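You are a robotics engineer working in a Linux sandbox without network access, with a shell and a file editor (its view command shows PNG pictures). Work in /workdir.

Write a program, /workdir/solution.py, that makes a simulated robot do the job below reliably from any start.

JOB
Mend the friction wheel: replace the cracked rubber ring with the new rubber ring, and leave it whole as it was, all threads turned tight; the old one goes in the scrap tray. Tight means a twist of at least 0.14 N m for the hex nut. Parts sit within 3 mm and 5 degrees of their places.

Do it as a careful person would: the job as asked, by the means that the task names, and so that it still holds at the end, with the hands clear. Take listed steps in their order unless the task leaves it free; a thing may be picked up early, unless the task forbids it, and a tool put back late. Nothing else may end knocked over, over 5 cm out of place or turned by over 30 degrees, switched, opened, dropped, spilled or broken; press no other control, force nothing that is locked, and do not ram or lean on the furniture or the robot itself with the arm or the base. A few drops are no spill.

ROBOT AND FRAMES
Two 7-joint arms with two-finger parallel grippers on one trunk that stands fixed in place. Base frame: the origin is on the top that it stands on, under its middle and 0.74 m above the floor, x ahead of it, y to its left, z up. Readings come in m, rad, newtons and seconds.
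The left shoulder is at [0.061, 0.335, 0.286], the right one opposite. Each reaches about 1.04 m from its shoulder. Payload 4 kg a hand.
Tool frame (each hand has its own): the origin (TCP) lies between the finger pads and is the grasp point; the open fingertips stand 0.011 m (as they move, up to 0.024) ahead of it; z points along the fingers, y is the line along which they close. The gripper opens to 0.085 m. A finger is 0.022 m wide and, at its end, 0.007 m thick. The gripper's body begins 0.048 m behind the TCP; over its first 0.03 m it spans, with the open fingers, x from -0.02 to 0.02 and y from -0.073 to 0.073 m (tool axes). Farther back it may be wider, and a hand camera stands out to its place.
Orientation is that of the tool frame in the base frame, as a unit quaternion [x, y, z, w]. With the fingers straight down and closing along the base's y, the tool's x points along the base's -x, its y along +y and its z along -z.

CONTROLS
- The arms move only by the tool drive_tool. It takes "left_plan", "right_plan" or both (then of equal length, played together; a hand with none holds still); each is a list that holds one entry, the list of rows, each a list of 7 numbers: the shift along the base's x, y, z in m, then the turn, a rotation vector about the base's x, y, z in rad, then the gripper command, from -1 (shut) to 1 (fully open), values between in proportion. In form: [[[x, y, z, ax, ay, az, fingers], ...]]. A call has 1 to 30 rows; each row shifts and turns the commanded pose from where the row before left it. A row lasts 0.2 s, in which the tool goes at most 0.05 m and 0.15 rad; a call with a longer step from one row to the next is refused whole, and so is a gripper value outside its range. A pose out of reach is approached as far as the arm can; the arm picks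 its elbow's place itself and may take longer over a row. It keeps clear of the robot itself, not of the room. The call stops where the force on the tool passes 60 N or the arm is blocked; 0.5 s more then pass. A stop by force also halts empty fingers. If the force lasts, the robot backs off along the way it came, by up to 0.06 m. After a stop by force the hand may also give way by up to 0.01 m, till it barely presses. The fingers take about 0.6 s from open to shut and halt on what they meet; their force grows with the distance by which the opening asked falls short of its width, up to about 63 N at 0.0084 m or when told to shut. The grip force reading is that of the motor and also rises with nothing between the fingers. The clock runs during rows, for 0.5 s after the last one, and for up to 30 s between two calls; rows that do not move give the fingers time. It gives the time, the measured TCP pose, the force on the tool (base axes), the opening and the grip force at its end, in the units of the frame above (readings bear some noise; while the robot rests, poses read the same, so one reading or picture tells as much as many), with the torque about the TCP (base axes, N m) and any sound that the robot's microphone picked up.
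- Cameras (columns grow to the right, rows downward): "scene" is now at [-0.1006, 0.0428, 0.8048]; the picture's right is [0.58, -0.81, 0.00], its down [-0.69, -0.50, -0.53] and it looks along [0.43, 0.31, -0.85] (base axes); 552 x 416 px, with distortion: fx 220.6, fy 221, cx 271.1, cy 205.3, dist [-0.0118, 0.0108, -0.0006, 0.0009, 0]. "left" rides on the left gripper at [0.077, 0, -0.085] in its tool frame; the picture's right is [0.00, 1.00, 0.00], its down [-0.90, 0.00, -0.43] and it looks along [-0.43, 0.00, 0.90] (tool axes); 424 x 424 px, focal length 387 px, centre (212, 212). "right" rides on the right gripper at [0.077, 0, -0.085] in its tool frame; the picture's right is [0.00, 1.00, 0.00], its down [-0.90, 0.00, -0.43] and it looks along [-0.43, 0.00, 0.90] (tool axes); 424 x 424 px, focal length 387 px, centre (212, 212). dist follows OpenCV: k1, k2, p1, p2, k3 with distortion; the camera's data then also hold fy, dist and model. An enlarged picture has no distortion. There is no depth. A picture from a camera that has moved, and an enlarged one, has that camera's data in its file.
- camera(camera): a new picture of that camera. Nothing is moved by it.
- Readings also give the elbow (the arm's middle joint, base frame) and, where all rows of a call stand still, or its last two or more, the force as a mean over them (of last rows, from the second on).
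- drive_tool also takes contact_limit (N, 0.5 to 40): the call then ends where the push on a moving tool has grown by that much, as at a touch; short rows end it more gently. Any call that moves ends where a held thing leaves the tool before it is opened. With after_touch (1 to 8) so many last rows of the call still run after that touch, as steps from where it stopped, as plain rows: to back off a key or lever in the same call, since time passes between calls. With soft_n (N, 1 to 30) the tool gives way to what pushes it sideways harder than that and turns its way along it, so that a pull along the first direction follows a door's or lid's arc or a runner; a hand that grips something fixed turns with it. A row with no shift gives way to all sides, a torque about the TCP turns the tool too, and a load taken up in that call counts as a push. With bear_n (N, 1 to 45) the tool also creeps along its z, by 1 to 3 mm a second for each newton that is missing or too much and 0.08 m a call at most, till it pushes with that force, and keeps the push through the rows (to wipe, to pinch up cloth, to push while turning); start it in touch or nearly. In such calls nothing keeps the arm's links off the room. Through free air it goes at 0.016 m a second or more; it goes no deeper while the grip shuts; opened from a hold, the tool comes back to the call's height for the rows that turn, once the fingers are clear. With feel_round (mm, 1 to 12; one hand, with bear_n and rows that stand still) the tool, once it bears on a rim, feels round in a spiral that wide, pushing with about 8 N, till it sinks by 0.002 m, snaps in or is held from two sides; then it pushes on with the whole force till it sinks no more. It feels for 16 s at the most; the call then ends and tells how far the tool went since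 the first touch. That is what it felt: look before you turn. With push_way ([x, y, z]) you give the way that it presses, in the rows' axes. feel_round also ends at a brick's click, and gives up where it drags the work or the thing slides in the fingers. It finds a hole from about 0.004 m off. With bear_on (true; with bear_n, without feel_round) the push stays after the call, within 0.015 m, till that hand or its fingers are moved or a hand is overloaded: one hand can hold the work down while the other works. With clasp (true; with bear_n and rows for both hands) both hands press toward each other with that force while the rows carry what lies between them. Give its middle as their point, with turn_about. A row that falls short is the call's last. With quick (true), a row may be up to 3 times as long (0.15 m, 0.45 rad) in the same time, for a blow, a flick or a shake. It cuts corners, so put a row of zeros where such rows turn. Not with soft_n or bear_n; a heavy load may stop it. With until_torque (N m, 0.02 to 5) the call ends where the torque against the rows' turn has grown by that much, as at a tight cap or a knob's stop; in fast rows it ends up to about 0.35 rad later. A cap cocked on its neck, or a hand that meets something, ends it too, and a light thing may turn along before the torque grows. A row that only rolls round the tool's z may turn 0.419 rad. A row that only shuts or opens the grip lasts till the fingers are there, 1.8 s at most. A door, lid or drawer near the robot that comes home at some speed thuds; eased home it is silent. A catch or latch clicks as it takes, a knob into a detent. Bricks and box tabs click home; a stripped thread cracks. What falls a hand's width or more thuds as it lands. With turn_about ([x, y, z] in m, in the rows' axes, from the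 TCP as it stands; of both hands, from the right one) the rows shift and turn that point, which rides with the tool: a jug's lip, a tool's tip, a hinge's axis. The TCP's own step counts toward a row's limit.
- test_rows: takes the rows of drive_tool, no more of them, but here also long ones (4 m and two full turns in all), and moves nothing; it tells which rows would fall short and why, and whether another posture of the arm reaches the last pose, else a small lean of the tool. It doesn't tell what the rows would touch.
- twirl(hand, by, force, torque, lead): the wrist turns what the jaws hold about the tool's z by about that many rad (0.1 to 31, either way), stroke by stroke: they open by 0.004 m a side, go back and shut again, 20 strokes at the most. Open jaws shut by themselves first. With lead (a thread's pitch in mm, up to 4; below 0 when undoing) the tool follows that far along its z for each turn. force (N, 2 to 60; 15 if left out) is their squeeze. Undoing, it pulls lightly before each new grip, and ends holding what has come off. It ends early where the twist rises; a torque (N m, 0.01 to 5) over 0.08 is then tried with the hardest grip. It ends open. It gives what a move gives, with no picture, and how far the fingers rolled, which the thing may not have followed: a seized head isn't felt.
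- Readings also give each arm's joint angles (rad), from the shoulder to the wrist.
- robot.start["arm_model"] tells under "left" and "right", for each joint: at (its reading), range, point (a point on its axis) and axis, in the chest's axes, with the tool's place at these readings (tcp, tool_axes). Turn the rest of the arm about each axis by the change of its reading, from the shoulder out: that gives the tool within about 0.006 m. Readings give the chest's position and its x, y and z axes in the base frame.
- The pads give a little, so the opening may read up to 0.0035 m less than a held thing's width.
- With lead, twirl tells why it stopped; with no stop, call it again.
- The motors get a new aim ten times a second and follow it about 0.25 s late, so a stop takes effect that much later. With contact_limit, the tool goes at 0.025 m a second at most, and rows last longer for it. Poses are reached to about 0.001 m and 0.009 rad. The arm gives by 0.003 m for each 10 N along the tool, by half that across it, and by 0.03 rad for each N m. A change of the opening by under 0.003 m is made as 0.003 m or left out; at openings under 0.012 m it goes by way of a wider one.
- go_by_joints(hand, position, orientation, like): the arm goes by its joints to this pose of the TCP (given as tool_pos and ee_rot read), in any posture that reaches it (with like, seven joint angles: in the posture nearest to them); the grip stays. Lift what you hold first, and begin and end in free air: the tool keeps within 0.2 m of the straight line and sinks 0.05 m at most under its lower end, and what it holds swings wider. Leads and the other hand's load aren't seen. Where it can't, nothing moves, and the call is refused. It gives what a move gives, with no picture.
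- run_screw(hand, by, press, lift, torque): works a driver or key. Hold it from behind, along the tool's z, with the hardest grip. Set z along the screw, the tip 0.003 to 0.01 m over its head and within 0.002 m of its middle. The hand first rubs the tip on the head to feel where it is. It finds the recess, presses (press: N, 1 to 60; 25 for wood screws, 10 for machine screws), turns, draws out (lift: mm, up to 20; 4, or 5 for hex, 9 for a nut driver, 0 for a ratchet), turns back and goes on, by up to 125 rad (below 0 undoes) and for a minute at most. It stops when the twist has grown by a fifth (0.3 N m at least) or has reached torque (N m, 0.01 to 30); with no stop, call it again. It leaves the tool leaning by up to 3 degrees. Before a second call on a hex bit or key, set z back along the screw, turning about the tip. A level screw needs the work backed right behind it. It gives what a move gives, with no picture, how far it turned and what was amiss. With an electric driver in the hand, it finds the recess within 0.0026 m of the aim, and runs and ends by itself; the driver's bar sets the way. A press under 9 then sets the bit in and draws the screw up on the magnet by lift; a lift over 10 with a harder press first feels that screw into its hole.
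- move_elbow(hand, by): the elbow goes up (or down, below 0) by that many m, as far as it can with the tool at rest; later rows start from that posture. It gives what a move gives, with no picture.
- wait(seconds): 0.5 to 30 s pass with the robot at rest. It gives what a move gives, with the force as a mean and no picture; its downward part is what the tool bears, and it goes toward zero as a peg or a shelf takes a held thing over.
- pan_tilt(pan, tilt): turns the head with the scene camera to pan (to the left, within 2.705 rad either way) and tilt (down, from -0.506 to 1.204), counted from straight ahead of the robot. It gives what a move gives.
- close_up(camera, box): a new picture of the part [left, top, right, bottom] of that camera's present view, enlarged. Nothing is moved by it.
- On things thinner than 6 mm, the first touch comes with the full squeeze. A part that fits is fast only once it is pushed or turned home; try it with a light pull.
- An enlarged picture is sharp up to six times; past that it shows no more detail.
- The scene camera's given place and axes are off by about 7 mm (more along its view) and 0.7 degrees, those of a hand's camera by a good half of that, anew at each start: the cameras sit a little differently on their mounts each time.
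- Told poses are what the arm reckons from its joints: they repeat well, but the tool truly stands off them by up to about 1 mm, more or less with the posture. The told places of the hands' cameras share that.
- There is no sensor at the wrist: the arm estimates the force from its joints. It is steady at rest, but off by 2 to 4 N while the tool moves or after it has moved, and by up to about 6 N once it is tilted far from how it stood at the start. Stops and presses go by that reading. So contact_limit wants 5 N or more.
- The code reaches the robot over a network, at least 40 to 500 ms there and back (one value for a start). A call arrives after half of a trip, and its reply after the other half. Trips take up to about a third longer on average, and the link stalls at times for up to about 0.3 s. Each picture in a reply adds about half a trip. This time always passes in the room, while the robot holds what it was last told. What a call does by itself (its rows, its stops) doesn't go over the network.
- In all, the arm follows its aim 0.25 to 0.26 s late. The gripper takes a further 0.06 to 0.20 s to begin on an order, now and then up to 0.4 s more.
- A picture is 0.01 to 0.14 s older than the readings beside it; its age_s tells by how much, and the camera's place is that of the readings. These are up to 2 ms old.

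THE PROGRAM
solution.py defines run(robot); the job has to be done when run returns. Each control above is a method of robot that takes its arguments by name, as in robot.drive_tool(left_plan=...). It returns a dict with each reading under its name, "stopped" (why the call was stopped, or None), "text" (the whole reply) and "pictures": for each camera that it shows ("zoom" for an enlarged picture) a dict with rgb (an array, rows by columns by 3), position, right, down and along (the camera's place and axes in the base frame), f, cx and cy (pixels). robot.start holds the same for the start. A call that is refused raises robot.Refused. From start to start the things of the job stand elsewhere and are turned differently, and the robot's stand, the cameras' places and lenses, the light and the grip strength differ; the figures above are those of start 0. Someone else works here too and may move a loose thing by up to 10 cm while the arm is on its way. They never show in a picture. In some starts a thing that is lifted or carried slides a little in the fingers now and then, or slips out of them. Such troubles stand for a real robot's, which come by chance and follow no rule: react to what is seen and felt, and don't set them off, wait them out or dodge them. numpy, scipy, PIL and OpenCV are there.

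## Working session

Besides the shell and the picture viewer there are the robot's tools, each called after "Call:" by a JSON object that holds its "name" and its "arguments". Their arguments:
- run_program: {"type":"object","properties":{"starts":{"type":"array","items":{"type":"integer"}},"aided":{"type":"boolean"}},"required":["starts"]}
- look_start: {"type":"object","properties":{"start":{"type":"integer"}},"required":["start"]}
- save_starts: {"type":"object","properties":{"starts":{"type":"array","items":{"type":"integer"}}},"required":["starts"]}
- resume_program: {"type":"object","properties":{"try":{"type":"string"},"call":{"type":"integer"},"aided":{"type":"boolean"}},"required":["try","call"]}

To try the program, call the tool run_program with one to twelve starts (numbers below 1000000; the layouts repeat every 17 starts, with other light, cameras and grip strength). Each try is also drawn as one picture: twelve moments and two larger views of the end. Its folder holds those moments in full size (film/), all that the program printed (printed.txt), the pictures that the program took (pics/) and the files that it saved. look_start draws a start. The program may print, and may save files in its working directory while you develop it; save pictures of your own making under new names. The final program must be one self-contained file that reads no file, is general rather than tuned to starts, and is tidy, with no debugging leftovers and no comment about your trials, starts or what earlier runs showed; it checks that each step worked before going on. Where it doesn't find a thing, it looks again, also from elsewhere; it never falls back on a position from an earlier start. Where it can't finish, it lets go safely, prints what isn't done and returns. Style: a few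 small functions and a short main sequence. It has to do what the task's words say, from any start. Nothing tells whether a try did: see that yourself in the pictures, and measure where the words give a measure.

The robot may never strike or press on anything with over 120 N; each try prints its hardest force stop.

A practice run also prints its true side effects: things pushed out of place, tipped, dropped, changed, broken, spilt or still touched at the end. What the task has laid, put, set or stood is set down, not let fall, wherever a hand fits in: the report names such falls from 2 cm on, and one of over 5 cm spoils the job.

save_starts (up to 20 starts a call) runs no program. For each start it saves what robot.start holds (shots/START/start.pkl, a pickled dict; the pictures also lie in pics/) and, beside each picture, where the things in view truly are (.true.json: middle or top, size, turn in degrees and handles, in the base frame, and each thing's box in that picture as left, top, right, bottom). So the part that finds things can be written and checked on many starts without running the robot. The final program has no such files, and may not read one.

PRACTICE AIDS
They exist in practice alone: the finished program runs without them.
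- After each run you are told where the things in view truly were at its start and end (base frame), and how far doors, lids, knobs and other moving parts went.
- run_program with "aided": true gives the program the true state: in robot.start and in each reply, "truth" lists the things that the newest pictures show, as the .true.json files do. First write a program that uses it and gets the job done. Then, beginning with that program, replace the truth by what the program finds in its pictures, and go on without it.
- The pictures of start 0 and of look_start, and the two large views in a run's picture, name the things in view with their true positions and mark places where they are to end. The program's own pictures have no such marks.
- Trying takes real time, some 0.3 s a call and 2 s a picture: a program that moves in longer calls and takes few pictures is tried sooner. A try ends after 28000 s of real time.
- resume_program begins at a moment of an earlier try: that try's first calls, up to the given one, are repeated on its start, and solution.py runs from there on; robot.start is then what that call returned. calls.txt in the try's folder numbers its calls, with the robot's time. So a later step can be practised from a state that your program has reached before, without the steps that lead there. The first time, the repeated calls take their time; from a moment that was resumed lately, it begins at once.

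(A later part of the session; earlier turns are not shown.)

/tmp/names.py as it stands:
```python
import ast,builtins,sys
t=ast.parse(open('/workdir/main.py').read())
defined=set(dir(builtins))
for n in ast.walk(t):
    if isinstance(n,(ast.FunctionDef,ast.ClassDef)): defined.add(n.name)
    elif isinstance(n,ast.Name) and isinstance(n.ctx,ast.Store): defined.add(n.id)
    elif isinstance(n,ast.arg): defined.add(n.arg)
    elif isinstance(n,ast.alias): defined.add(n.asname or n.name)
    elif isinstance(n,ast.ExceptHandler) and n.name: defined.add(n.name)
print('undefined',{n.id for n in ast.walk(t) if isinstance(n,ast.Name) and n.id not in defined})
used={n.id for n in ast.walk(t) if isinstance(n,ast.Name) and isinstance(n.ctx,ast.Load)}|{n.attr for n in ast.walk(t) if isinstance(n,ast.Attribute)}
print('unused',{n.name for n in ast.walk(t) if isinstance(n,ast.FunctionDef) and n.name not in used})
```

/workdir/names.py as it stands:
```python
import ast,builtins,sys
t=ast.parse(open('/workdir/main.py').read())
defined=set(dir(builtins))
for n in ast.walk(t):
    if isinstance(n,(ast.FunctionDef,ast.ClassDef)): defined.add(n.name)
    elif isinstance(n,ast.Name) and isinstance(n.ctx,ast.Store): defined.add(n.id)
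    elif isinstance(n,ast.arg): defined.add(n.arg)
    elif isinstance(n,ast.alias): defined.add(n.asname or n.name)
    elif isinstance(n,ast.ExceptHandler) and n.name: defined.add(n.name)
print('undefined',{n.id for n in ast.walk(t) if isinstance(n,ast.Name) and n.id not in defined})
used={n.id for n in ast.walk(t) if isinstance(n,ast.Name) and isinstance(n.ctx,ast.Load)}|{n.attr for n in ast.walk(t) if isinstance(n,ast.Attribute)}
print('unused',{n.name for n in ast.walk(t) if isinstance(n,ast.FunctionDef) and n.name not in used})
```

```bash
cd /workdir; awk '/>> take/{f=1} f' runs/058_start337/log.txt | grep -vE "test:|camera|park|spots" | cut -c1-150 | head -70
```

```text
>> take  left third nut 3.1416 -0.7505 [ 0.2183 -0.2014  0.0569] y-180 l12 t=982
   #48 drive l t=989 tip [ 0.2262 -0.201   0.0945] y180 l12 w0.0245 g0 F [-1  0  0] q [ 0.9  0.9 -0.9  1.1]  
   #49 drive l t=992 tip [ 0.2206 -0.2019  0.0629] y180 l12 w0.0245 g0 F [ 1  0 -1] q [ 0.9  1.  -0.9  1.1] contact_limit=7 stopped in row 12 (left ha
   #50 drive l t=993 tip [ 0.2192 -0.2004  0.0645] y-180 l12 w0.0245 g0 F [ 2  2 -3] q [ 0.9  1.  -0.9  1.1]  
   #51 drive l t=995 tip [ 0.2197 -0.202   0.0629] y180 l12 w0.0239 g0 F [2 3 0] q [ 0.9  1.  -0.9  1.1] contact_limit=7 stopped in row 5 (left hand):
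   #52 drive l t=996 tip [ 0.2191 -0.201   0.0647] y180 l12 w0.0239 g0 F [ 3  2 -3] q [ 0.9  1.  -0.9  1.1]  
PRINT Trying again: the grip on the third nut failed
>> recover  third nut  t=996
   #53 drive l t=998 tip [ 0.2258 -0.2026  0.1132] y179 l12 w0.0319 g0 F [ 0  2 -2] q [ 0.9  0.9 -0.9  1.2]  
<< recover  third nut  -> None
>> search  third nut t=998
   #55 drive l t=1001 tip [ 0.218  -0.2007  0.1533] y-114 l0 w0.0319 g0 F [-1  2 -2] q [ 0.9  0.8 -0.8  0.3]  
   #58 drive l t=1005 tip [ 0.2181 -0.2024  0.1532] y-34 l-0 w0.0319 g0 F [0 2 0] q [ 1.   0.7 -0.5 -0.9]  
FALLEN 5 third nut lie0 far 0.35 [ 0.2495 -0.2711 -0.003 ] [-4.  0.] 10s [([0.219, -0.202, 0.057], -96.0, 90)]
FALLEN 6 third nut lie1 far 0.82 [ 0.2184 -0.2028  0.0571] [-1.  0.] 17s [([0.219, -0.202, 0.057], -96.0, 90)]
   #61 drive l t=1036 tip [ 0.2186 -0.2025  0.1102] y-114 l0 w0.0319 g0 F [ 0  1 -2] q [ 0.9  0.9 -0.8  0.3]  
   #64 drive l t=1039 tip [ 0.2184 -0.2023  0.1101] y-33 l0 w0.0319 g0 F [0 0 0] q [ 1.   0.8 -0.5 -1. ]  
FALLEN 7 third nut lie0 close 0.29 [ 0.2196 -0.2006  0.052 ] [12.  0.] 0s [([0.219, -0.202, 0.057], -96.0, 90)]
FALLEN 8 third nut lie1 close 0.82 [ 0.2185 -0.2025  0.0573] [-2.  0.] 0s [([0.219, -0.202, 0.057], -96.0, 90)]
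<< search  third nut -> None
>> nudge  left third nut t=1039
<< choose_grip  left third nut  ([ 0.2185 -0.2025  0.0573] [-0.0353] 0 [ 0. -0.]) -> (5.2360 0.0000 [ 0.2185 -0.2025  0.0573] y-62 l0)
   #68 drive l t=1043 tip [ 0.2185 -0.2022  0.1043] y-62 l-0 w0.0000 g44 F [ 1  1 -2] q [ 1.   0.8 -0.6 -0.5]  
   #69 drive l t=1046 tip [ 0.2185 -0.2029  0.0557] y-62 l-0 w0.0000 g47 F [-2  1  0] q [ 1.   0.9 -0.6 -0.6] contact_limit=7 stopped in row 13 (left 
   #70 drive l t=1049 tip [ 0.2349 -0.2212  0.0556] y-62 l0 w0.0000 g47 F [-2  3  3] q [ 1.   0.9 -0.6 -0.5] contact_limit=25 
   #71 drive l t=1052 tip [ 0.2351 -0.2211  0.1103] y-62 l-0 w0.0239 g0 F [-1  2 -2] q [ 1.   0.9 -0.6 -0.5]  
<< nudge  left third nut -> None
>> search  third nut t=1052
   #73 drive l t=1054 tip [ 0.2187 -0.2024  0.1535] y-114 l0 w0.0239 g0 F [ 0  1 -2] q [ 0.9  0.8 -0.8  0.3]  
   #76 drive l t=1058 tip [ 0.2184 -0.2028  0.1534] y-34 l-0 w0.0239 g0 F [ 0  1 -2] q [ 1.   0.7 -0.5 -0.9]  
FALLEN 9 third nut lie0 far 0.36 [ 0.2519 -0.1736  0.0135] [-15.   0.] 9s [([0.228, -0.214, 0.057], 76.0, 90)]
FALLEN 10 third nut lie1 far 0.82 [ 0.2272 -0.214   0.0565] [-1.  0.] 17s [([0.228, -0.214, 0.057], 76.0, 90)]
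   #79 drive l t=1088 tip [ 0.2274 -0.2138  0.1104] y-113 l-0 w0.0239 g0 F [ 0  2 -1] q [ 0.9  0.9 -0.8  0.3]  
   #82 drive l t=1091 tip [ 0.227  -0.2141  0.111 ] y-33 l-0 w0.0239 g0 F [ 1  0 -2] q [ 1.   0.8 -0.5 -0.9]  
FALLEN 11 third nut lie0 close 0.32 [ 0.227  -0.2149  0.0503] [30.  0.] 0s [([0.228, -0.214, 0.057], 76.0, 90)]
FALLEN 12 third nut lie1 close 0.82 [ 0.2274 -0.2138  0.0572] [1. 0.] 0s [([0.228, -0.214, 0.057], 76.0, 90)]
<< search  third nut -> None
<< choose_grip  left third nut  -> (0.0000 -0.6109 [ 0.2274 -0.2138  0.0572] y1 l20)
>> take  left third nut 0.0000 -0.6109 [ 0.2274 -0.2138  0.0572] y1 l20 t=1091
   #86 drive l t=1095 tip [ 0.2279 -0.2138  0.0953] y0 l20 w0.0239 g0 F [ 1  1 -1] q [ 0.9  0.9 -0.4 -1.2]  
   #87 drive l t=1098 tip [ 0.2271 -0.2129  0.054 ] y0 l20 w0.0239 g0 F [1 2 1] q [ 0.9  1.  -0.4 -1.2] contact_limit=7 stopped in row 13 (left hand):
   #88 drive l t=1100 tip [ 0.2268 -0.2128  0.0559] y0 l20 w0.0149 g49 F [ 1  2 -1] q [ 0.9  1.  -0.4 -1.2]  
   #89 drive l t=1102 tip [ 0.2268 -0.2135  0.0863] y0 l20 w0.0149 g49 F [ 1  2 -1] q [ 0.9  1.  -0.4 -1.2] contact_limit=20 
<< take  left third nut 0.0000 -0.6109 [ 0.2274 -0.2138  0.0572] y1 l20 -> True
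   #90 drive l t=1104 tip [ 0.2274 -0.2129  0.1063] y0 l20 w0.0149 g49 F [ 2  1 -1] q [ 0.9  0.9 -0.4 -1.2] contact_limit=20 
>> set_aside  left  t=1104
   #92 drive l t=1108 tip [ 0.3197 -0.1208  0.1317] y-90 l-35 w0.0149 g48 F [-2  0 -2] q [ 0.1  0.7 -0.9  0.1]  
   #93 drive l t=1114 tip [ 0.3197 -0.1203  0.0079] y-90 l-35 w0.0149 g48 F [-2  1  0] q [ 0.5  0.8 -0.4  0.1] contact_limit=7 stopped in row 29 (left
   #94 drive l t=1115 tip [ 0.3196 -0.12    0.011 ] y-90 l-35 w0.0149 g48 F [-2  1 -1] q [ 0.5  0.8 -0.4  0.1]  
   #95 drive l t=1117 tip [ 0.3209 -0.1205  0.0078] y-90 l-35 w0.0149 g48 F [-1  0  1] q [ 0.5  0.8 -0.4  0.1] contact_limit=7 stopped in row 5 (left 
   #96 drive l t=1118 tip [ 0.3204 -0.1205  0.0111] y-90 l-35 w0.0149 g49 F [-1  1 -2] q [ 0.5  0.8 -0.4  0.1]  
<< put  left  -> 0.0078
   #97 drive l t=1120 tip [ 0.3205 -0.1216  0.0586] y-90 l-35 w0.0236 g0 F [-1  0 -2] q [ 0.4  0.7 -0.6  0.1]  
<< release  left -> None
<< set_aside  left  -> None
>> search  third nut t=1120
   #99 drive l t=1123 tip [ 0.32   -0.1202  0.1544] y-100 l0 w0.0236 g0 F [ 0  2 -2] q [ 0.7  0.7 -0.6  0.4]  
   #102 drive l t=1127 tip [ 0.3199 -0.1207  0.1529] y-0 l0 w0.0236 g0 F [-1  2 -1] q [ 1.   0.6 -0.1 -1.1]  
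   #105 drive l t=1132 tip [ 0.3195 -0.1139  0.054 ] y-100 l-0 w0.0236 g0 F [ 0  2 -2] q [ 0.7  0.8 -0.6  0.3]  
   #108 drive l t=1136 tip [ 0.3213 -0.1156  0.0559] y-0 l0 w0.0236 g0 F [-1  1 -2] q [ 1.   0.7 -0.1 -1.1]  
FALLEN 13 third nut lie0 close 0.80 [ 0.321  -0.1144  0.001 ] [-34.   0.] 0s [([0.322, -0.114, 0.005], -94.0, 0)]
FALLEN 14 third nut lie1 close 0.67 [ 0.32   -0.1134  0.    ] [47.  0.] 0s [([0.322, -0.114, 0.005], -94.0, 0)]
<< search  third nut -> None
<< choose_grip  left third nut  -> (0.5236 0.0000 [ 0.321  -0.1144  0.001 ] y-124 l0)
>> take  left third nut 0.5236 0.0000 [ 0.321  -0.1144  0.001 ] y-124 l0 t=1136
   #112 drive l t=1142 tip [ 0.3209 -0.1139  0.0425] y-124 l0 w0.0236 g0 F [ 0  0 -2] q [ 0.7  0.9 -0.6  0.6]  
   #113 drive l t=1146 tip [ 0.3216 -0.1147 -0.0027] y-124 l-0 w0.0236 g0 F [1 2 0] q [ 0.7  0.9 -0.6  0.6] contact_limit=7 stopped in row 13 (left ha
   #114 drive l t=1147 tip [ 0.3222 -0.1143 -0.0009] y-124 l0 w0.0133 g27 F [0 0 0] q [ 0.7  0.9 -0.6  0.6]  
   #115 drive l t=1149 tip [ 0.3219 -0.1145  0.0295] y-124 l-0 w0.0133 g27 F [ 1  2 -1] q [ 0.7  0.9 -0.6  0.6] contact_limit=20 
<< take  left third nut 0.5236 0.0000 [ 0.321  -0.1144  0.001 ] y-124 l0 -> True
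```

```bash
cd /workdir && ls && cat mk.sh && python3 names.py && wc -l main.py && sed -n 1,420p main.py
```

```text
__pycache__
bl.py
blstat.py
cases.py
cfstat.py
core.py
debug.py
dev.py
dmont.py
dtest.py
dtest2.py
dtest3.py
ends.py
exp.py
expn.py
fallen.py
far.txt
fast.py
fr.py
ft.py
fv.py
gfit.py
last.sh
lib.py
main.py
main_v1.py
main_v2.py
main_v3.py
main_v4.py
main_v5.py
main_v6.py
main_v7.py
main_v8.py
mk.sh
mont.py
motion.py
names.py
nd.py
ne.py
ne2.py
ne3.py
ortho.py
pics
pv.py
r337.py
runs
sc.py
seize.py
shots
sights.py
slip.py
slipn.py
slipw.py
solution.py
start0
t1.py
t2.py
t3.py
topple.py
vision.py
vtest.py
vtest2.py
vtest3.py
vtest4.py
we.py
where.py
ws.py
#!/bin/bash
# practice build: main.py + optional patch files + logging
cat main.py "$@" debug.py > solution.py && python3 -m py_compile solution.py; wc -l main.py
undefined set()
unused {'__init__', 'run'}
1257 main.py
"""Replace the cracked rubber ring of the friction wheel with the new one.

The arm beside the wheel breaks the nuts loose with the wrench. The other arm, which has
room to stand upright, takes the wheel apart, changes the ring and puts it together again.
"""
import math
from collections import namedtuple
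from contextlib import suppress
from itertools import product

import cv2
import numpy as np
from scipy.optimize import least_squares
from scipy.spatial.transform import Rotation as Rot

D = math.radians
UP = np.array([0.0, 0.0, 1.0])
TRIES = 14

# The robot: tool-frame points, the hand as balls (x, y, z, radius), and the room to leave round its posts.
OPEN = 0.085
FINGERTIPS, WRIST = np.array([0, 0, 0.0245]), np.array([0, 0, -0.31])
BALLS = np.array([(x, side * y, z, r) for x, y, z, r in (
    (-0.007, 0.017, 0.018, 0.005), (0.007, 0.017, 0.018, 0.005), (0, 0.04, -0.025, 0.02), (0, 0.05, -0.07, 0.025),
    (0, 0.01, -0.15, 0.035), (0, 0.01, -0.24, 0.04), (0.075, 0.025, -0.095, 0.025)) for side in (-1, 1)])
POSTS = (((0.0, 0.0), 0.16), ((0.06, 0.33), 0.14), ((0.06, -0.33), 0.14))
HOLD, PRESS = {}, dict(bear_n=8, push_way=[0, 0, -1])

# The wheel: heights of the seats, and the thread.
RING_SEAT, PLATE_SEAT, NUT_SEAT, THREAD_START, NUT_TOP = 0.033, 0.047, 0.05, 0.0575, 0.06
STUD_CIRCLE, STROKE_RISE = 0.035, 0.00125 / 6


class Trouble(Exception):
    """A step did not work."""


class Stopped(Trouble):
    """An arm did not get to the end of a move."""


class Failure(Exception):
    """A step did not work, however often it was tried."""


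class Seized(Failure):
    """A nut is too tight for the fingers."""


def wrap(angle, period=2 * math.pi):
    return (angle + period / 2) % period - period / 2


def at(xy, z):
    return np.array([xy[0], xy[1], z], float)


def ray(angle):
    return np.stack([np.cos(angle), np.sin(angle)], -1)


def bearing(v):
    return math.atan2(v[1], v[0])


def gap(a, b):
    return math.hypot(a[0] - b[0], a[1] - b[1])


def spokes(count, first=0.0):
    return first + np.arange(count) * 2 * math.pi / count


def easiest(options):
    """Tuples in the order of their first item, a cost; those that cannot be done are left out."""
    return sorted((option for option in options if option[0] < math.inf), key=lambda option: option[0])


def attitude(yaw, lean):
    """Fingers down, the camera's side facing `yaw`, the hand leaning that way by `lean`."""
    return Rot.from_euler('ZYX', [yaw, lean, math.pi])


# ---------------------------------------------------------------- what the things look like

# A material: weights on log(red, green, blue) that make it stand out by about 1, and its hue (red/green, green/blue).
BRASS, STEEL, RED = np.array([(0, 2, -2, 0.15, 0.9), (5, 0, -5, 0, 0), (2, -2, 0, 0.9, 0)])
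GREY, BLACK, SHINY_BRASS = np.array([(3, 0, -3, 0, 0), (-0.6, -0.6, -0.6, 0, 0), (0, 2.8, -2, 0.15, 0.9)])
ORANGES = np.array([(2, -2, 0, 0.65, 0.75), (0, 2, -2, 0.65, 0.75)])
# Weights that turn a step in those logs into steps in brightness and in hue.
CHANGE = np.array([(0.4, 4, 0), (0.4, -4, 3), (0.4, 0, -3)])

# An outline. grain: the step of a search; period: the turn after which it looks the same, 0 if round;
# clear: the contrast at which it counts as seen; anywhere: it is told from any background, not only the usual one.
Shape = namedtuple('Shape', 'grain period radius height edges clear anywhere', defaults=[0.5, False])
# How a thing is taken: `wall` from its axis and `rise` over its foot, by the tool's point `pad`.
# In a tight spot one of the `shifts` along the pads helps. The hand then pitches by `pitch` to stand it up.
# A negative lean is the same grasp with the hand turned over.
Grasp = namedtuple('Grasp', 'turns leans wall rise pad opening squeeze width shifts pitch', defaults=[[0], 0])
# A way in which a fallen thing may lie. whole: its outline tells enough to take it straight to its place.
Lie = namedtuple('Lie', 'shape grasp pitches whole')


def rim(tint, radius, foot, top, count, centre=(0, 0)):
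    """Edge points (x, y, normal, foot, top, tint) of a round wall; a negative radius is a hole."""
    return [[*(centre + radius * n), *n, foot, top, *tint] for n in ray(spokes(count))]


def flats(tint, sides, foot, top, centre=(0, 0)):
    """Edge points of a prism; a side is its distance from the axis, its width and its number of points."""
    return [[*(centre + depth * n + width * s * np.array([-n[1], n[0]])), *n, foot, top, *tint]
            for n, (depth, width, count) in zip(ray(spokes(len(sides))), sides) for s in np.linspace(-0.35, 0.35, count)]


def holes(radius, foot, top):
    return [e for centre in STUD_CIRCLE * ray(spokes(3)) for e in rim(BRASS, -radius, foot, top, 10, centre)]


def ring_shape(tint):
    return Shape(0.006, 0, 0.063, 0.014, np.array(rim(tint, 0.063, 0.002, 0.012, 24) + rim(tint, -0.046, 0.002, 0.012, 24)))


DISC = Shape(0.008, 0, 0.07, 0.066, np.array(rim(SHINY_BRASS, 0.056, 0.048, 0.05, 24)), 0.6)
WHEEL = Shape(0.004, D(120), 0.07, 0.066, np.array(
    rim(BRASS, 0.056, 0.048, 0.05, 36) + rim(BRASS, -0.0115, 0.062, 0.062, 12) + holes(0.0073, NUT_TOP, NUT_TOP)))
PLATE = Shape(0.003, D(120), 0.056, 0.017, np.array(rim(BRASS, 0.056, 0.001, 0.003, 36) + holes(0.0048, 0, 0.003)))
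NUT = Shape(0.0015, D(60), 0.008, 0.01, np.array(
    flats(STEEL, [(0.0065, 0.0075, 3)] * 6, 0.01, 0.01) + rim(BLACK, 0.004, 0.01, 0.01, 6)))
NEW_RING, OLD_RING, SCRAP_RING = ring_shape(BLACK), ring_shape(GREY), ring_shape(-RED)
TRAY = Shape(0.012, D(90), 0.115, 0.03, np.array(flats(RED, [(0.085, 0.17, 5)] * 4, 0.004, 0.03)))
STAND = Shape(0.005, D(90), 0.05, 0.038, np.array(flats(BLACK, [(0.035, 0.07, 5)] * 4, 0, 0.038)))
WRENCH = Shape(0.006, D(180), 0.047, 0.102, np.array(
    [e for tint in ORANGES for e in flats(tint, [(0.045, 0.01, 2), (0.008, 0.1, 5)] * 2, 0.087, 0.101)]), 0.62)
WRENCH_REST = 0.006

NUT_GRASP = Grasp([D(30)], [0, D(12), D(20)], 0, 0.002, FINGERTIPS, 0.024, 0.009, 0.013)
PLATE_GRASP = Grasp(spokes(6), [0, D(12)], 0, 0.005, FINGERTIPS, 0.045, 0.02, 0.0327)
RING_GRASP = Grasp([D(90), D(-90)], [0, D(10), D(20)], 0.0545, 0.005, FINGERTIPS, 0.033, 0.008, 0.0182)
WRENCH_GRASP = Grasp(spokes(2), [D(25)], 0, 0.091, np.zeros(3), 0.04, 0, 0.0156)

TILTED_RING = Shape(0.006, 0, 0.063, 0.014, np.array(
    rim(GREY, 0.063, 0.002, 0.012, 32) + rim(GREY, -0.046, 0.002, 0.012, 12)), 0.64, True)
TILTED_PLATE = Shape(0.005, 0, 0.056, 0.017, np.array(
    rim(BRASS, 0.056, 0.001, 0.003, 32) + rim(BRASS, -0.0115, 0.017, 0.017, 4)), 0.64, True)
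STANDING_NUT = Shape(0.0014, D(60), 0.008, 0.01, np.array(
    flats(STEEL, [(0.0065, 0.006, 3)] * 6, 0.01, 0.01) + rim(STEEL, -0.004, 0.01, 0.01, 12)), 0.64, True)
LYING_NUT = Shape(0.0014, D(180), 0.008, 0.007, np.array(
    flats(STEEL, [(0.005, 0.006, 4), (0.00375, 0.009, 5)] * 2, 0.0065, 0.0065)), 0.64, True)
SHANK = (flats(STEEL, [(0, 0, 0), (0.004, 0.06, 4)] * 2, 0, 0, (0.055, 0))
         + flats(STEEL, [(0, 0, 0), (0.01, 0.02, 2), (0.012, 0.014, 2), (0.01, 0.02, 2)], 0, 0, (0.012, 0)))
LYING_WRENCH = Shape(0.004, D(360), 0.1, 0.01, np.array(
    flats(ORANGES[0], [(0.008, 0.1, 6), (0.045, 0.01, 2)] * 2, -0.005, 0.005, (0.094, 0)) + SHANK), 0.56, True)
PROPPED_WRENCH = Shape(0.004, D(360), 0.1, 0.01, np.array(
    rim(ORANGES[0], 0.008, -0.043, 0.043, 14, (0.094, 0)) + SHANK), 0.5, True)
RING_LIES = [Lie(TILTED_RING, RING_GRASP, np.arange(0.05, 0.9, 0.15), True)]
PLATE_LIES = [Lie(TILTED_PLATE, PLATE_GRASP, np.arange(0.05, 0.9, 0.15), False)]
LOOSE_NUT_GRASP = NUT_GRASP._replace(shifts=[0, -0.008])
NUDGE = LOOSE_NUT_GRASP._replace(turns=spokes(12), leans=[0], rise=0.0065, opening=0)
NUT_LIES = [Lie(STANDING_NUT, LOOSE_NUT_GRASP, [0], False),
            Lie(LYING_NUT, LOOSE_NUT_GRASP._replace(turns=spokes(2), rise=-0.005, squeeze=0.006, pitch=D(55)), [0], False)]
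SHANK_GRASP = Grasp([0], np.radians([20, 35, -35]), 0.048, -0.0075, FINGERTIPS, 0.025, 0, 0.008, [0], D(90))
PROP_GRASP = Grasp([0], np.radians([65, 45, 25, -65, -45, -25]), 0.091, 0.012, np.zeros(3), 0.04, 0, 0.0156, [0], D(90))
WRENCH_LIES = [Lie(WRENCH._replace(clear=0.64, anywhere=True), WRENCH_GRASP, [0], False),
               Lie(LYING_WRENCH, SHANK_GRASP, np.arange(-0.8, 0.5, 0.2), False),
               Lie(PROPPED_WRENCH, PROP_GRASP, np.arange(-0.55, -0.1, 0.14), False)]


# ---------------------------------------------------------------- seeing

class View:
    """A picture with its camera. A hand's camera is corrected by its mount, and its fingers are blanked out."""

    def __init__(self, picture, hand=None):
        self.picture, self.hand = picture, hand
        self.image = cv2.GaussianBlur(np.log(picture['rgb'].astype(np.float32) + 12), (0, 0), 0.8)
        self.aim(hand.mount if hand else np.zeros(6))
        for side in (-1, 1) if hand else ():
            inner = hand.read('gripper_width') / 2 - 0.002
            finger = [(x, side * y, z) for x in (-0.015, 0.015)
                      for y, z in ((inner, 0.026), (inner + 0.014, 0.026), (inner, -0.035), (0.075, -0.035))]
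            self.hide(hand.read('tool_pos') + Rot.from_quat(hand.read('ee_rot')).apply(finger))

    def hide(self, corners):
        cv2.fillConvexPoly(self.image, cv2.convexHull(self.project(corners).astype(np.int32)), (math.nan,) * 3)

    def aim(self, mount):
        told = np.array([self.picture[k] for k in ('right', 'down', 'along')])
        self.mount = mount
        self.position = self.picture['position'] + mount[:3] @ told
        self.axes = Rot.from_rotvec(mount[3:]).as_matrix() @ told

    def project(self, points):
        p, (right, down, along) = self.picture, np.tensordot(self.axes, points - self.position, (1, -1))
        along = np.maximum(along, 1e-3)
        return np.stack([p['f'] * right / along + (p['cx'] - 0.5), p.get('fy', p['f']) * down / along + (p['cy'] - 0.5)], -1)

    def colours(self, points):
        """Log colours at a table of points; NaN where they are out of sight."""
        return cv2.remap(self.image, self.project(points).astype(np.float32), None, cv2.INTER_LINEAR,
                         borderValue=(math.nan,) * 3)


def outline(view, shape, pose):
    """The shape's silhouette at pose (x, y, z, angle, pitch): points and their normals."""
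    edges, turn = shape.edges, Rot.from_euler('ZY', pose[3:])
    normals = turn.apply(np.c_[edges[:, 2:4], np.zeros(len(edges))])
    foot, top = (pose[:3] + turn.apply(edges[:, [0, 1, k]]) for k in (4, 5))
    facing = np.sum(normals * (view.position - top), axis=1, keepdims=True) > 0
    return np.where(facing, foot, top), normals


def standout(shape, inside, outside):
    """How much the colours inside the shape's edges stand out from those outside."""
    if shape.anywhere:
        return np.linalg.norm((inside - outside) @ CHANGE, axis=-1)
    return np.sum((inside - outside) * shape.edges[:, 6:9], axis=-1)


def contrast(view, shape, pose, shifts):
    """How well the outline shows, from 0 to 1, at each shift from the pose."""
    points, normals = outline(view, shape, pose)
    inside, outside = (view.colours(points + side * shape.grain * normals + shifts[:, None]) for side in (-1, 1))
    steps = standout(shape, inside, outside)
    if shape.anywhere:
        hues = shape.edges[:, 9:]
        uneven = standout(shape, inside, np.roll(inside, 1, axis=1))
        off_hue = np.linalg.norm(np.diff(inside) + hues, axis=-1) / (0.4 + 0.4 * np.linalg.norm(hues, axis=1))
        steps /= (steps + 3 * uneven + 0.15) * (1 + off_hue ** 4)
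    else:
        steps = np.tanh(steps)
    return np.nansum(steps, axis=1) / np.maximum(np.isfinite(steps).sum(axis=1), 0.6 * len(normals))


def trace(view, shape, pose, span):
    """Where the picture's edges lie within `span` of the outline: pixels, and normals weighted by contrast."""
    points, normals = outline(view, shape, pose)
    offsets = np.linspace(-span, span, 25)
    colours = view.colours(points + offsets[:, None, None] * normals)
    profiles = standout(shape, colours[0], colours).T
    profiles[np.isnan(profiles).any(axis=1)] = 0
    rises = np.maximum(np.gradient(profiles, axis=1), 0)
    peaks = np.maximum(rises - 0.5 * rises.max(axis=1, keepdims=True), 0) + 1e-9
    found = points + normals * (peaks @ offsets / peaks.sum(axis=1))[:, None]
    along = view.project(found + 0.001 * np.cross(normals, UP)) - view.project(found)
    weights = np.tanh(rises.sum(axis=1)) / (np.linalg.norm(along, axis=1) + 1e-9)
    return view.project(found), along[:, ::-1] * (1, -1) * weights[:, None]


def fit(views, shape, pose, play=(0.02, 0.02, 0, 1, 0), mount_play=(0,) * 6):
    """The pose, and within `mount_play` the camera's mount, that lay the outline best on the edges."""
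    start, scale = np.r_[pose, views[0].mount], np.r_[play, mount_play]
    free, best = scale > 0, start.copy()

    def misses(change):
        best[free] = start[free] + change * scale[free]
        found = [change]
        for view, (pixels, normals) in zip(views, traces):
            view.aim(best[5:].copy())
            found.append(np.sum((view.project(outline(view, shape, best[:5])[0]) - pixels) * normals, axis=1))
        return np.concatenate(found)

    change, pixel = np.zeros(free.sum()), np.linalg.norm(views[0].position - pose[:3]) / views[0].picture['f']
    for span in (1.5, 0.9, 0.5):
        traces = [trace(view, shape, best[:5], max(span * shape.grain, 3 * pixel)) for view in views]
        change = least_squares(misses, change, loss='soft_l1', f_scale=0.7).x
        misses(change)
    return best[:5]


def scan(views, shape, pose, reach, taken=(), heights=(0,), pitches=(0,)):
    """(contrast, pose) of the best match within `reach` of a pose and off the `taken` cylinders."""
    steps = np.arange(-reach, reach + 1e-6, shape.grain)
    shifts = np.stack(np.meshgrid(steps, steps, heights), -1).reshape(-1, 3)
    centres = pose[:3] + shifts
    pixels = views[0].project(centres + UP * shape.height) / views[0].image.shape[1::-1]
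    wanted = (np.abs(pixels - 0.5) < 0.7).all(axis=1) & (np.abs(centres[:, 0] - 0.18) < 0.24)
    for *spot, radius, _ in taken:
        wanted &= np.linalg.norm(centres[:, :2] - spot, axis=1) > radius
    shifts, best = shifts[wanted], (0, pose)
    for pitch in pitches:
        count = max(1, round(shape.period / D(10) if shape.period else 25 * abs(pitch)))
        for turn in wrap(np.arange(count) / count, 1) * (shape.period or D(360)):
            for some in np.array_split(shifts, len(shifts) // 20000 + 1) if len(shifts) else ():
                turned = pose + (0, 0, 0, turn, pitch)
                scores = contrast(views[0], shape, turned, some)
                likely = np.argsort(-scores)[:1 + len(some) // 20]
                scores = np.mean([scores[likely], *(contrast(view, shape, turned, some[likely]) for view in views[1:])], axis=0)
                if scores.max() > best[0]:
                    best = scores.max(), turned + (*some[likely[scores.argmax()]], 0, 0)
    return best


def locate(view, shape, pose, reach, taken=()):
    """The pose of a shape that lies level within `reach` of the given pose; None if it does not show."""
    score, pose = scan([view], shape, pose, reach, taken)
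    return fit([view], shape, pose) if score > shape.clear else None


def match(views, lie, point, reach, taken):
    """(contrast to spare, pose, lie) of a thing that may lie at any height and slope within `reach` of a point."""
    heights = np.arange(0, 0.075, min(4 * lie.shape.grain, 0.012))
    pose = scan(views, lie.shape, np.r_[point[:2], 0, 0, 0], reach, taken, heights, lie.pitches)[1]
    pose = fit(views, lie.shape, pose, (0.02, 0.02, 0.02, 1, 0.3 * (len(lie.pitches) > 1)))
    score = (pose[2] > -0.012) * np.mean([contrast(view, lie.shape, pose, np.zeros((1, 3))) for view in views])
    return score - lie.shape.clear, pose, lie


def locate_fallen(views, lies, point, reach, taken):
    """The best match among the ways in which a thing may lie."""
    for view, (*spot, radius, top) in product(views, taken):
        view.hide(np.c_[spot + radius * ray(spokes(12)), np.full(12, top)])
    return max((match(views, lie, point, reach, taken) for lie in lies), key=lambda found: found[0])


def bare_table(views):
    """Points of the blue top, each with its distance from anything else."""
    cells = np.stack(np.meshgrid(np.arange(0, 0.48, 0.01), np.arange(-0.8, 0.8, 0.01), [0.0]), -1)[:, :, 0]
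    warmths = [view.colours(cells) @ (1, 0, -1) for view in views]
    blue = np.any([warmth < np.nanpercentile(warmth, 20) + 0.2 for warmth in warmths], axis=0).astype(np.uint8)
    room = 0.01 * cv2.distanceTransform(np.pad(blue, 1), cv2.DIST_L2, 5)[1:-1, 1:-1]
    return cells[::2, ::2].reshape(-1, 3), room[::2, ::2].ravel()


# ---------------------------------------------------------------- moving

class Stance(namedtuple('Stance', 'point yaw lean tip', defaults=[FINGERTIPS])):
    """A pose of a hand: its tool-frame point `tip` lies at `point`."""

    def of(self, local):
        return self.point + attitude(self.yaw, self.lean).apply(local - self.tip)

    def by(self, tip):
        return self._replace(point=self.of(tip), tip=tip)

    def raised(self, height):
        return self._replace(point=self.point + UP * height)

    def retreat(self):
        """Legs that draw the open fingers away: upward, or first back along themselves if they lie low."""
        if abs(self.lean) < D(40):
            return [self.by(FINGERTIPS).raised(0.05)._asdict()]
        back = Stance(self.of(FINGERTIPS - UP * 0.05), self.yaw, self.lean)
        return [back._asdict(), back.raised(0.07)._replace(lean=0)._asdict()]

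    def trial(self, swing):
        """Legs that show whether an arm can work from here."""
        return [self._asdict(), dict(yaw=self.yaw + swing), *(self.retreat() if abs(self.lean) >= D(40) else [])]


def route(a, b, shoulder):
    """Waypoints from a to b, bent round the trunk and the arms' bases, and widely round the arm's own shoulder."""
    points = np.linspace(a[:2], b[:2], 2 + int(gap(a, b) / 0.08))
    for post, widest in (*POSTS, (shoulder, 0.27)):
        for p in points[1:-1]:
            room = min(widest, *(gap(end, post) + 0.4 * gap(end, p) for end in (a, b)))
            if gap(p, post) < room:
                p[0] = post[0] + math.sqrt(room ** 2 - (p[1] - post[1]) ** 2)
    return points


class Hand:
    """An arm. A leg of its moves is a dict with any of a Stance's fields and the fingers' width."""

    def __init__(self, robot, side):
        self.robot, self.side, self.state = robot, side, robot.start
        self.sign = 1 if side == 'left' else -1
        self.shoulder = np.array([0.061, 0.335 * self.sign, 0.286])
        self.tip, self.width, self.mount = FINGERTIPS, OPEN, np.zeros(6)
        self.wheel = self.home = self.held = self.grip = self.aimed = None
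        self.yaw = self.ahead(self.read('tool_pos')) - self.sign * self.read('joint angles')[6]
        self.sync()

    def read(self, name):
        return np.array(self.state[f'{self.side}_{name}'])

    def ahead(self, point):
        return bearing(point - self.shoulder)

    def sync(self):
        """Plan on from the measured pose."""
        self.pos, self.rot = self.read('tool_pos'), Rot.from_quat(self.read('ee_rot'))
        yaw, self.lean, _ = self.rot.as_euler('ZYX')
        self.yaw += wrap(yaw - self.yaw)

    @property
    def point(self):
        return self.pos + self.rot.apply(self.tip)

    @property
    def stance(self):
        return Stance(self.point, self.yaw, self.lean, self.tip)

    def look(self):
        return View(self.robot.camera(camera=self.side)['pictures'][self.side], self)

    def rows(self, legs, step, turn):
        pos, rot, yaw, lean, width, tip, rows = self.pos, self.rot, self.yaw, self.lean, self.width, self.tip, []
        for leg in legs:
            tip, width = leg.get('tip', tip), leg.get('width', width)
            now = np.array([*(pos + rot.apply(tip)), yaw, lean])
            yaw, lean = leg.get('yaw', yaw), leg.get('lean', lean)
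            goal = np.array([*leg.get('point', now[:3]), yaw, lean])
            sweep = math.hypot(*(goal - now)[3:])
            way = np.linalg.norm((goal - now)[:3]) + sweep * np.linalg.norm(tip)
            for q in np.linspace(now, goal, 1 + max(1, math.ceil(max(sweep / turn, way / step))))[1:]:
                r = attitude(*q[3:])
                p = q[:3] - r.apply(tip)
                rows.append([*(p - pos).tolist(), *(r * rot.inv()).as_rotvec().tolist(), min(2 * width / OPEN - 1, 1)])
                pos, rot = p, r
        return rows, (pos, rot, yaw, lean, width, tip)

    def can(self, *legs):
        try:
            reply = self.robot.test_rows(**{self.side + '_plan': [self.rows(legs, 0.6, 1.3)[0]]})
        except self.robot.Refused:
            return False
        return 'fall short' not in reply['text']

    def go(self, *legs, step=0.035, turn=0.13, **options):
        """Drive the legs; True if a touch ended them."""
```

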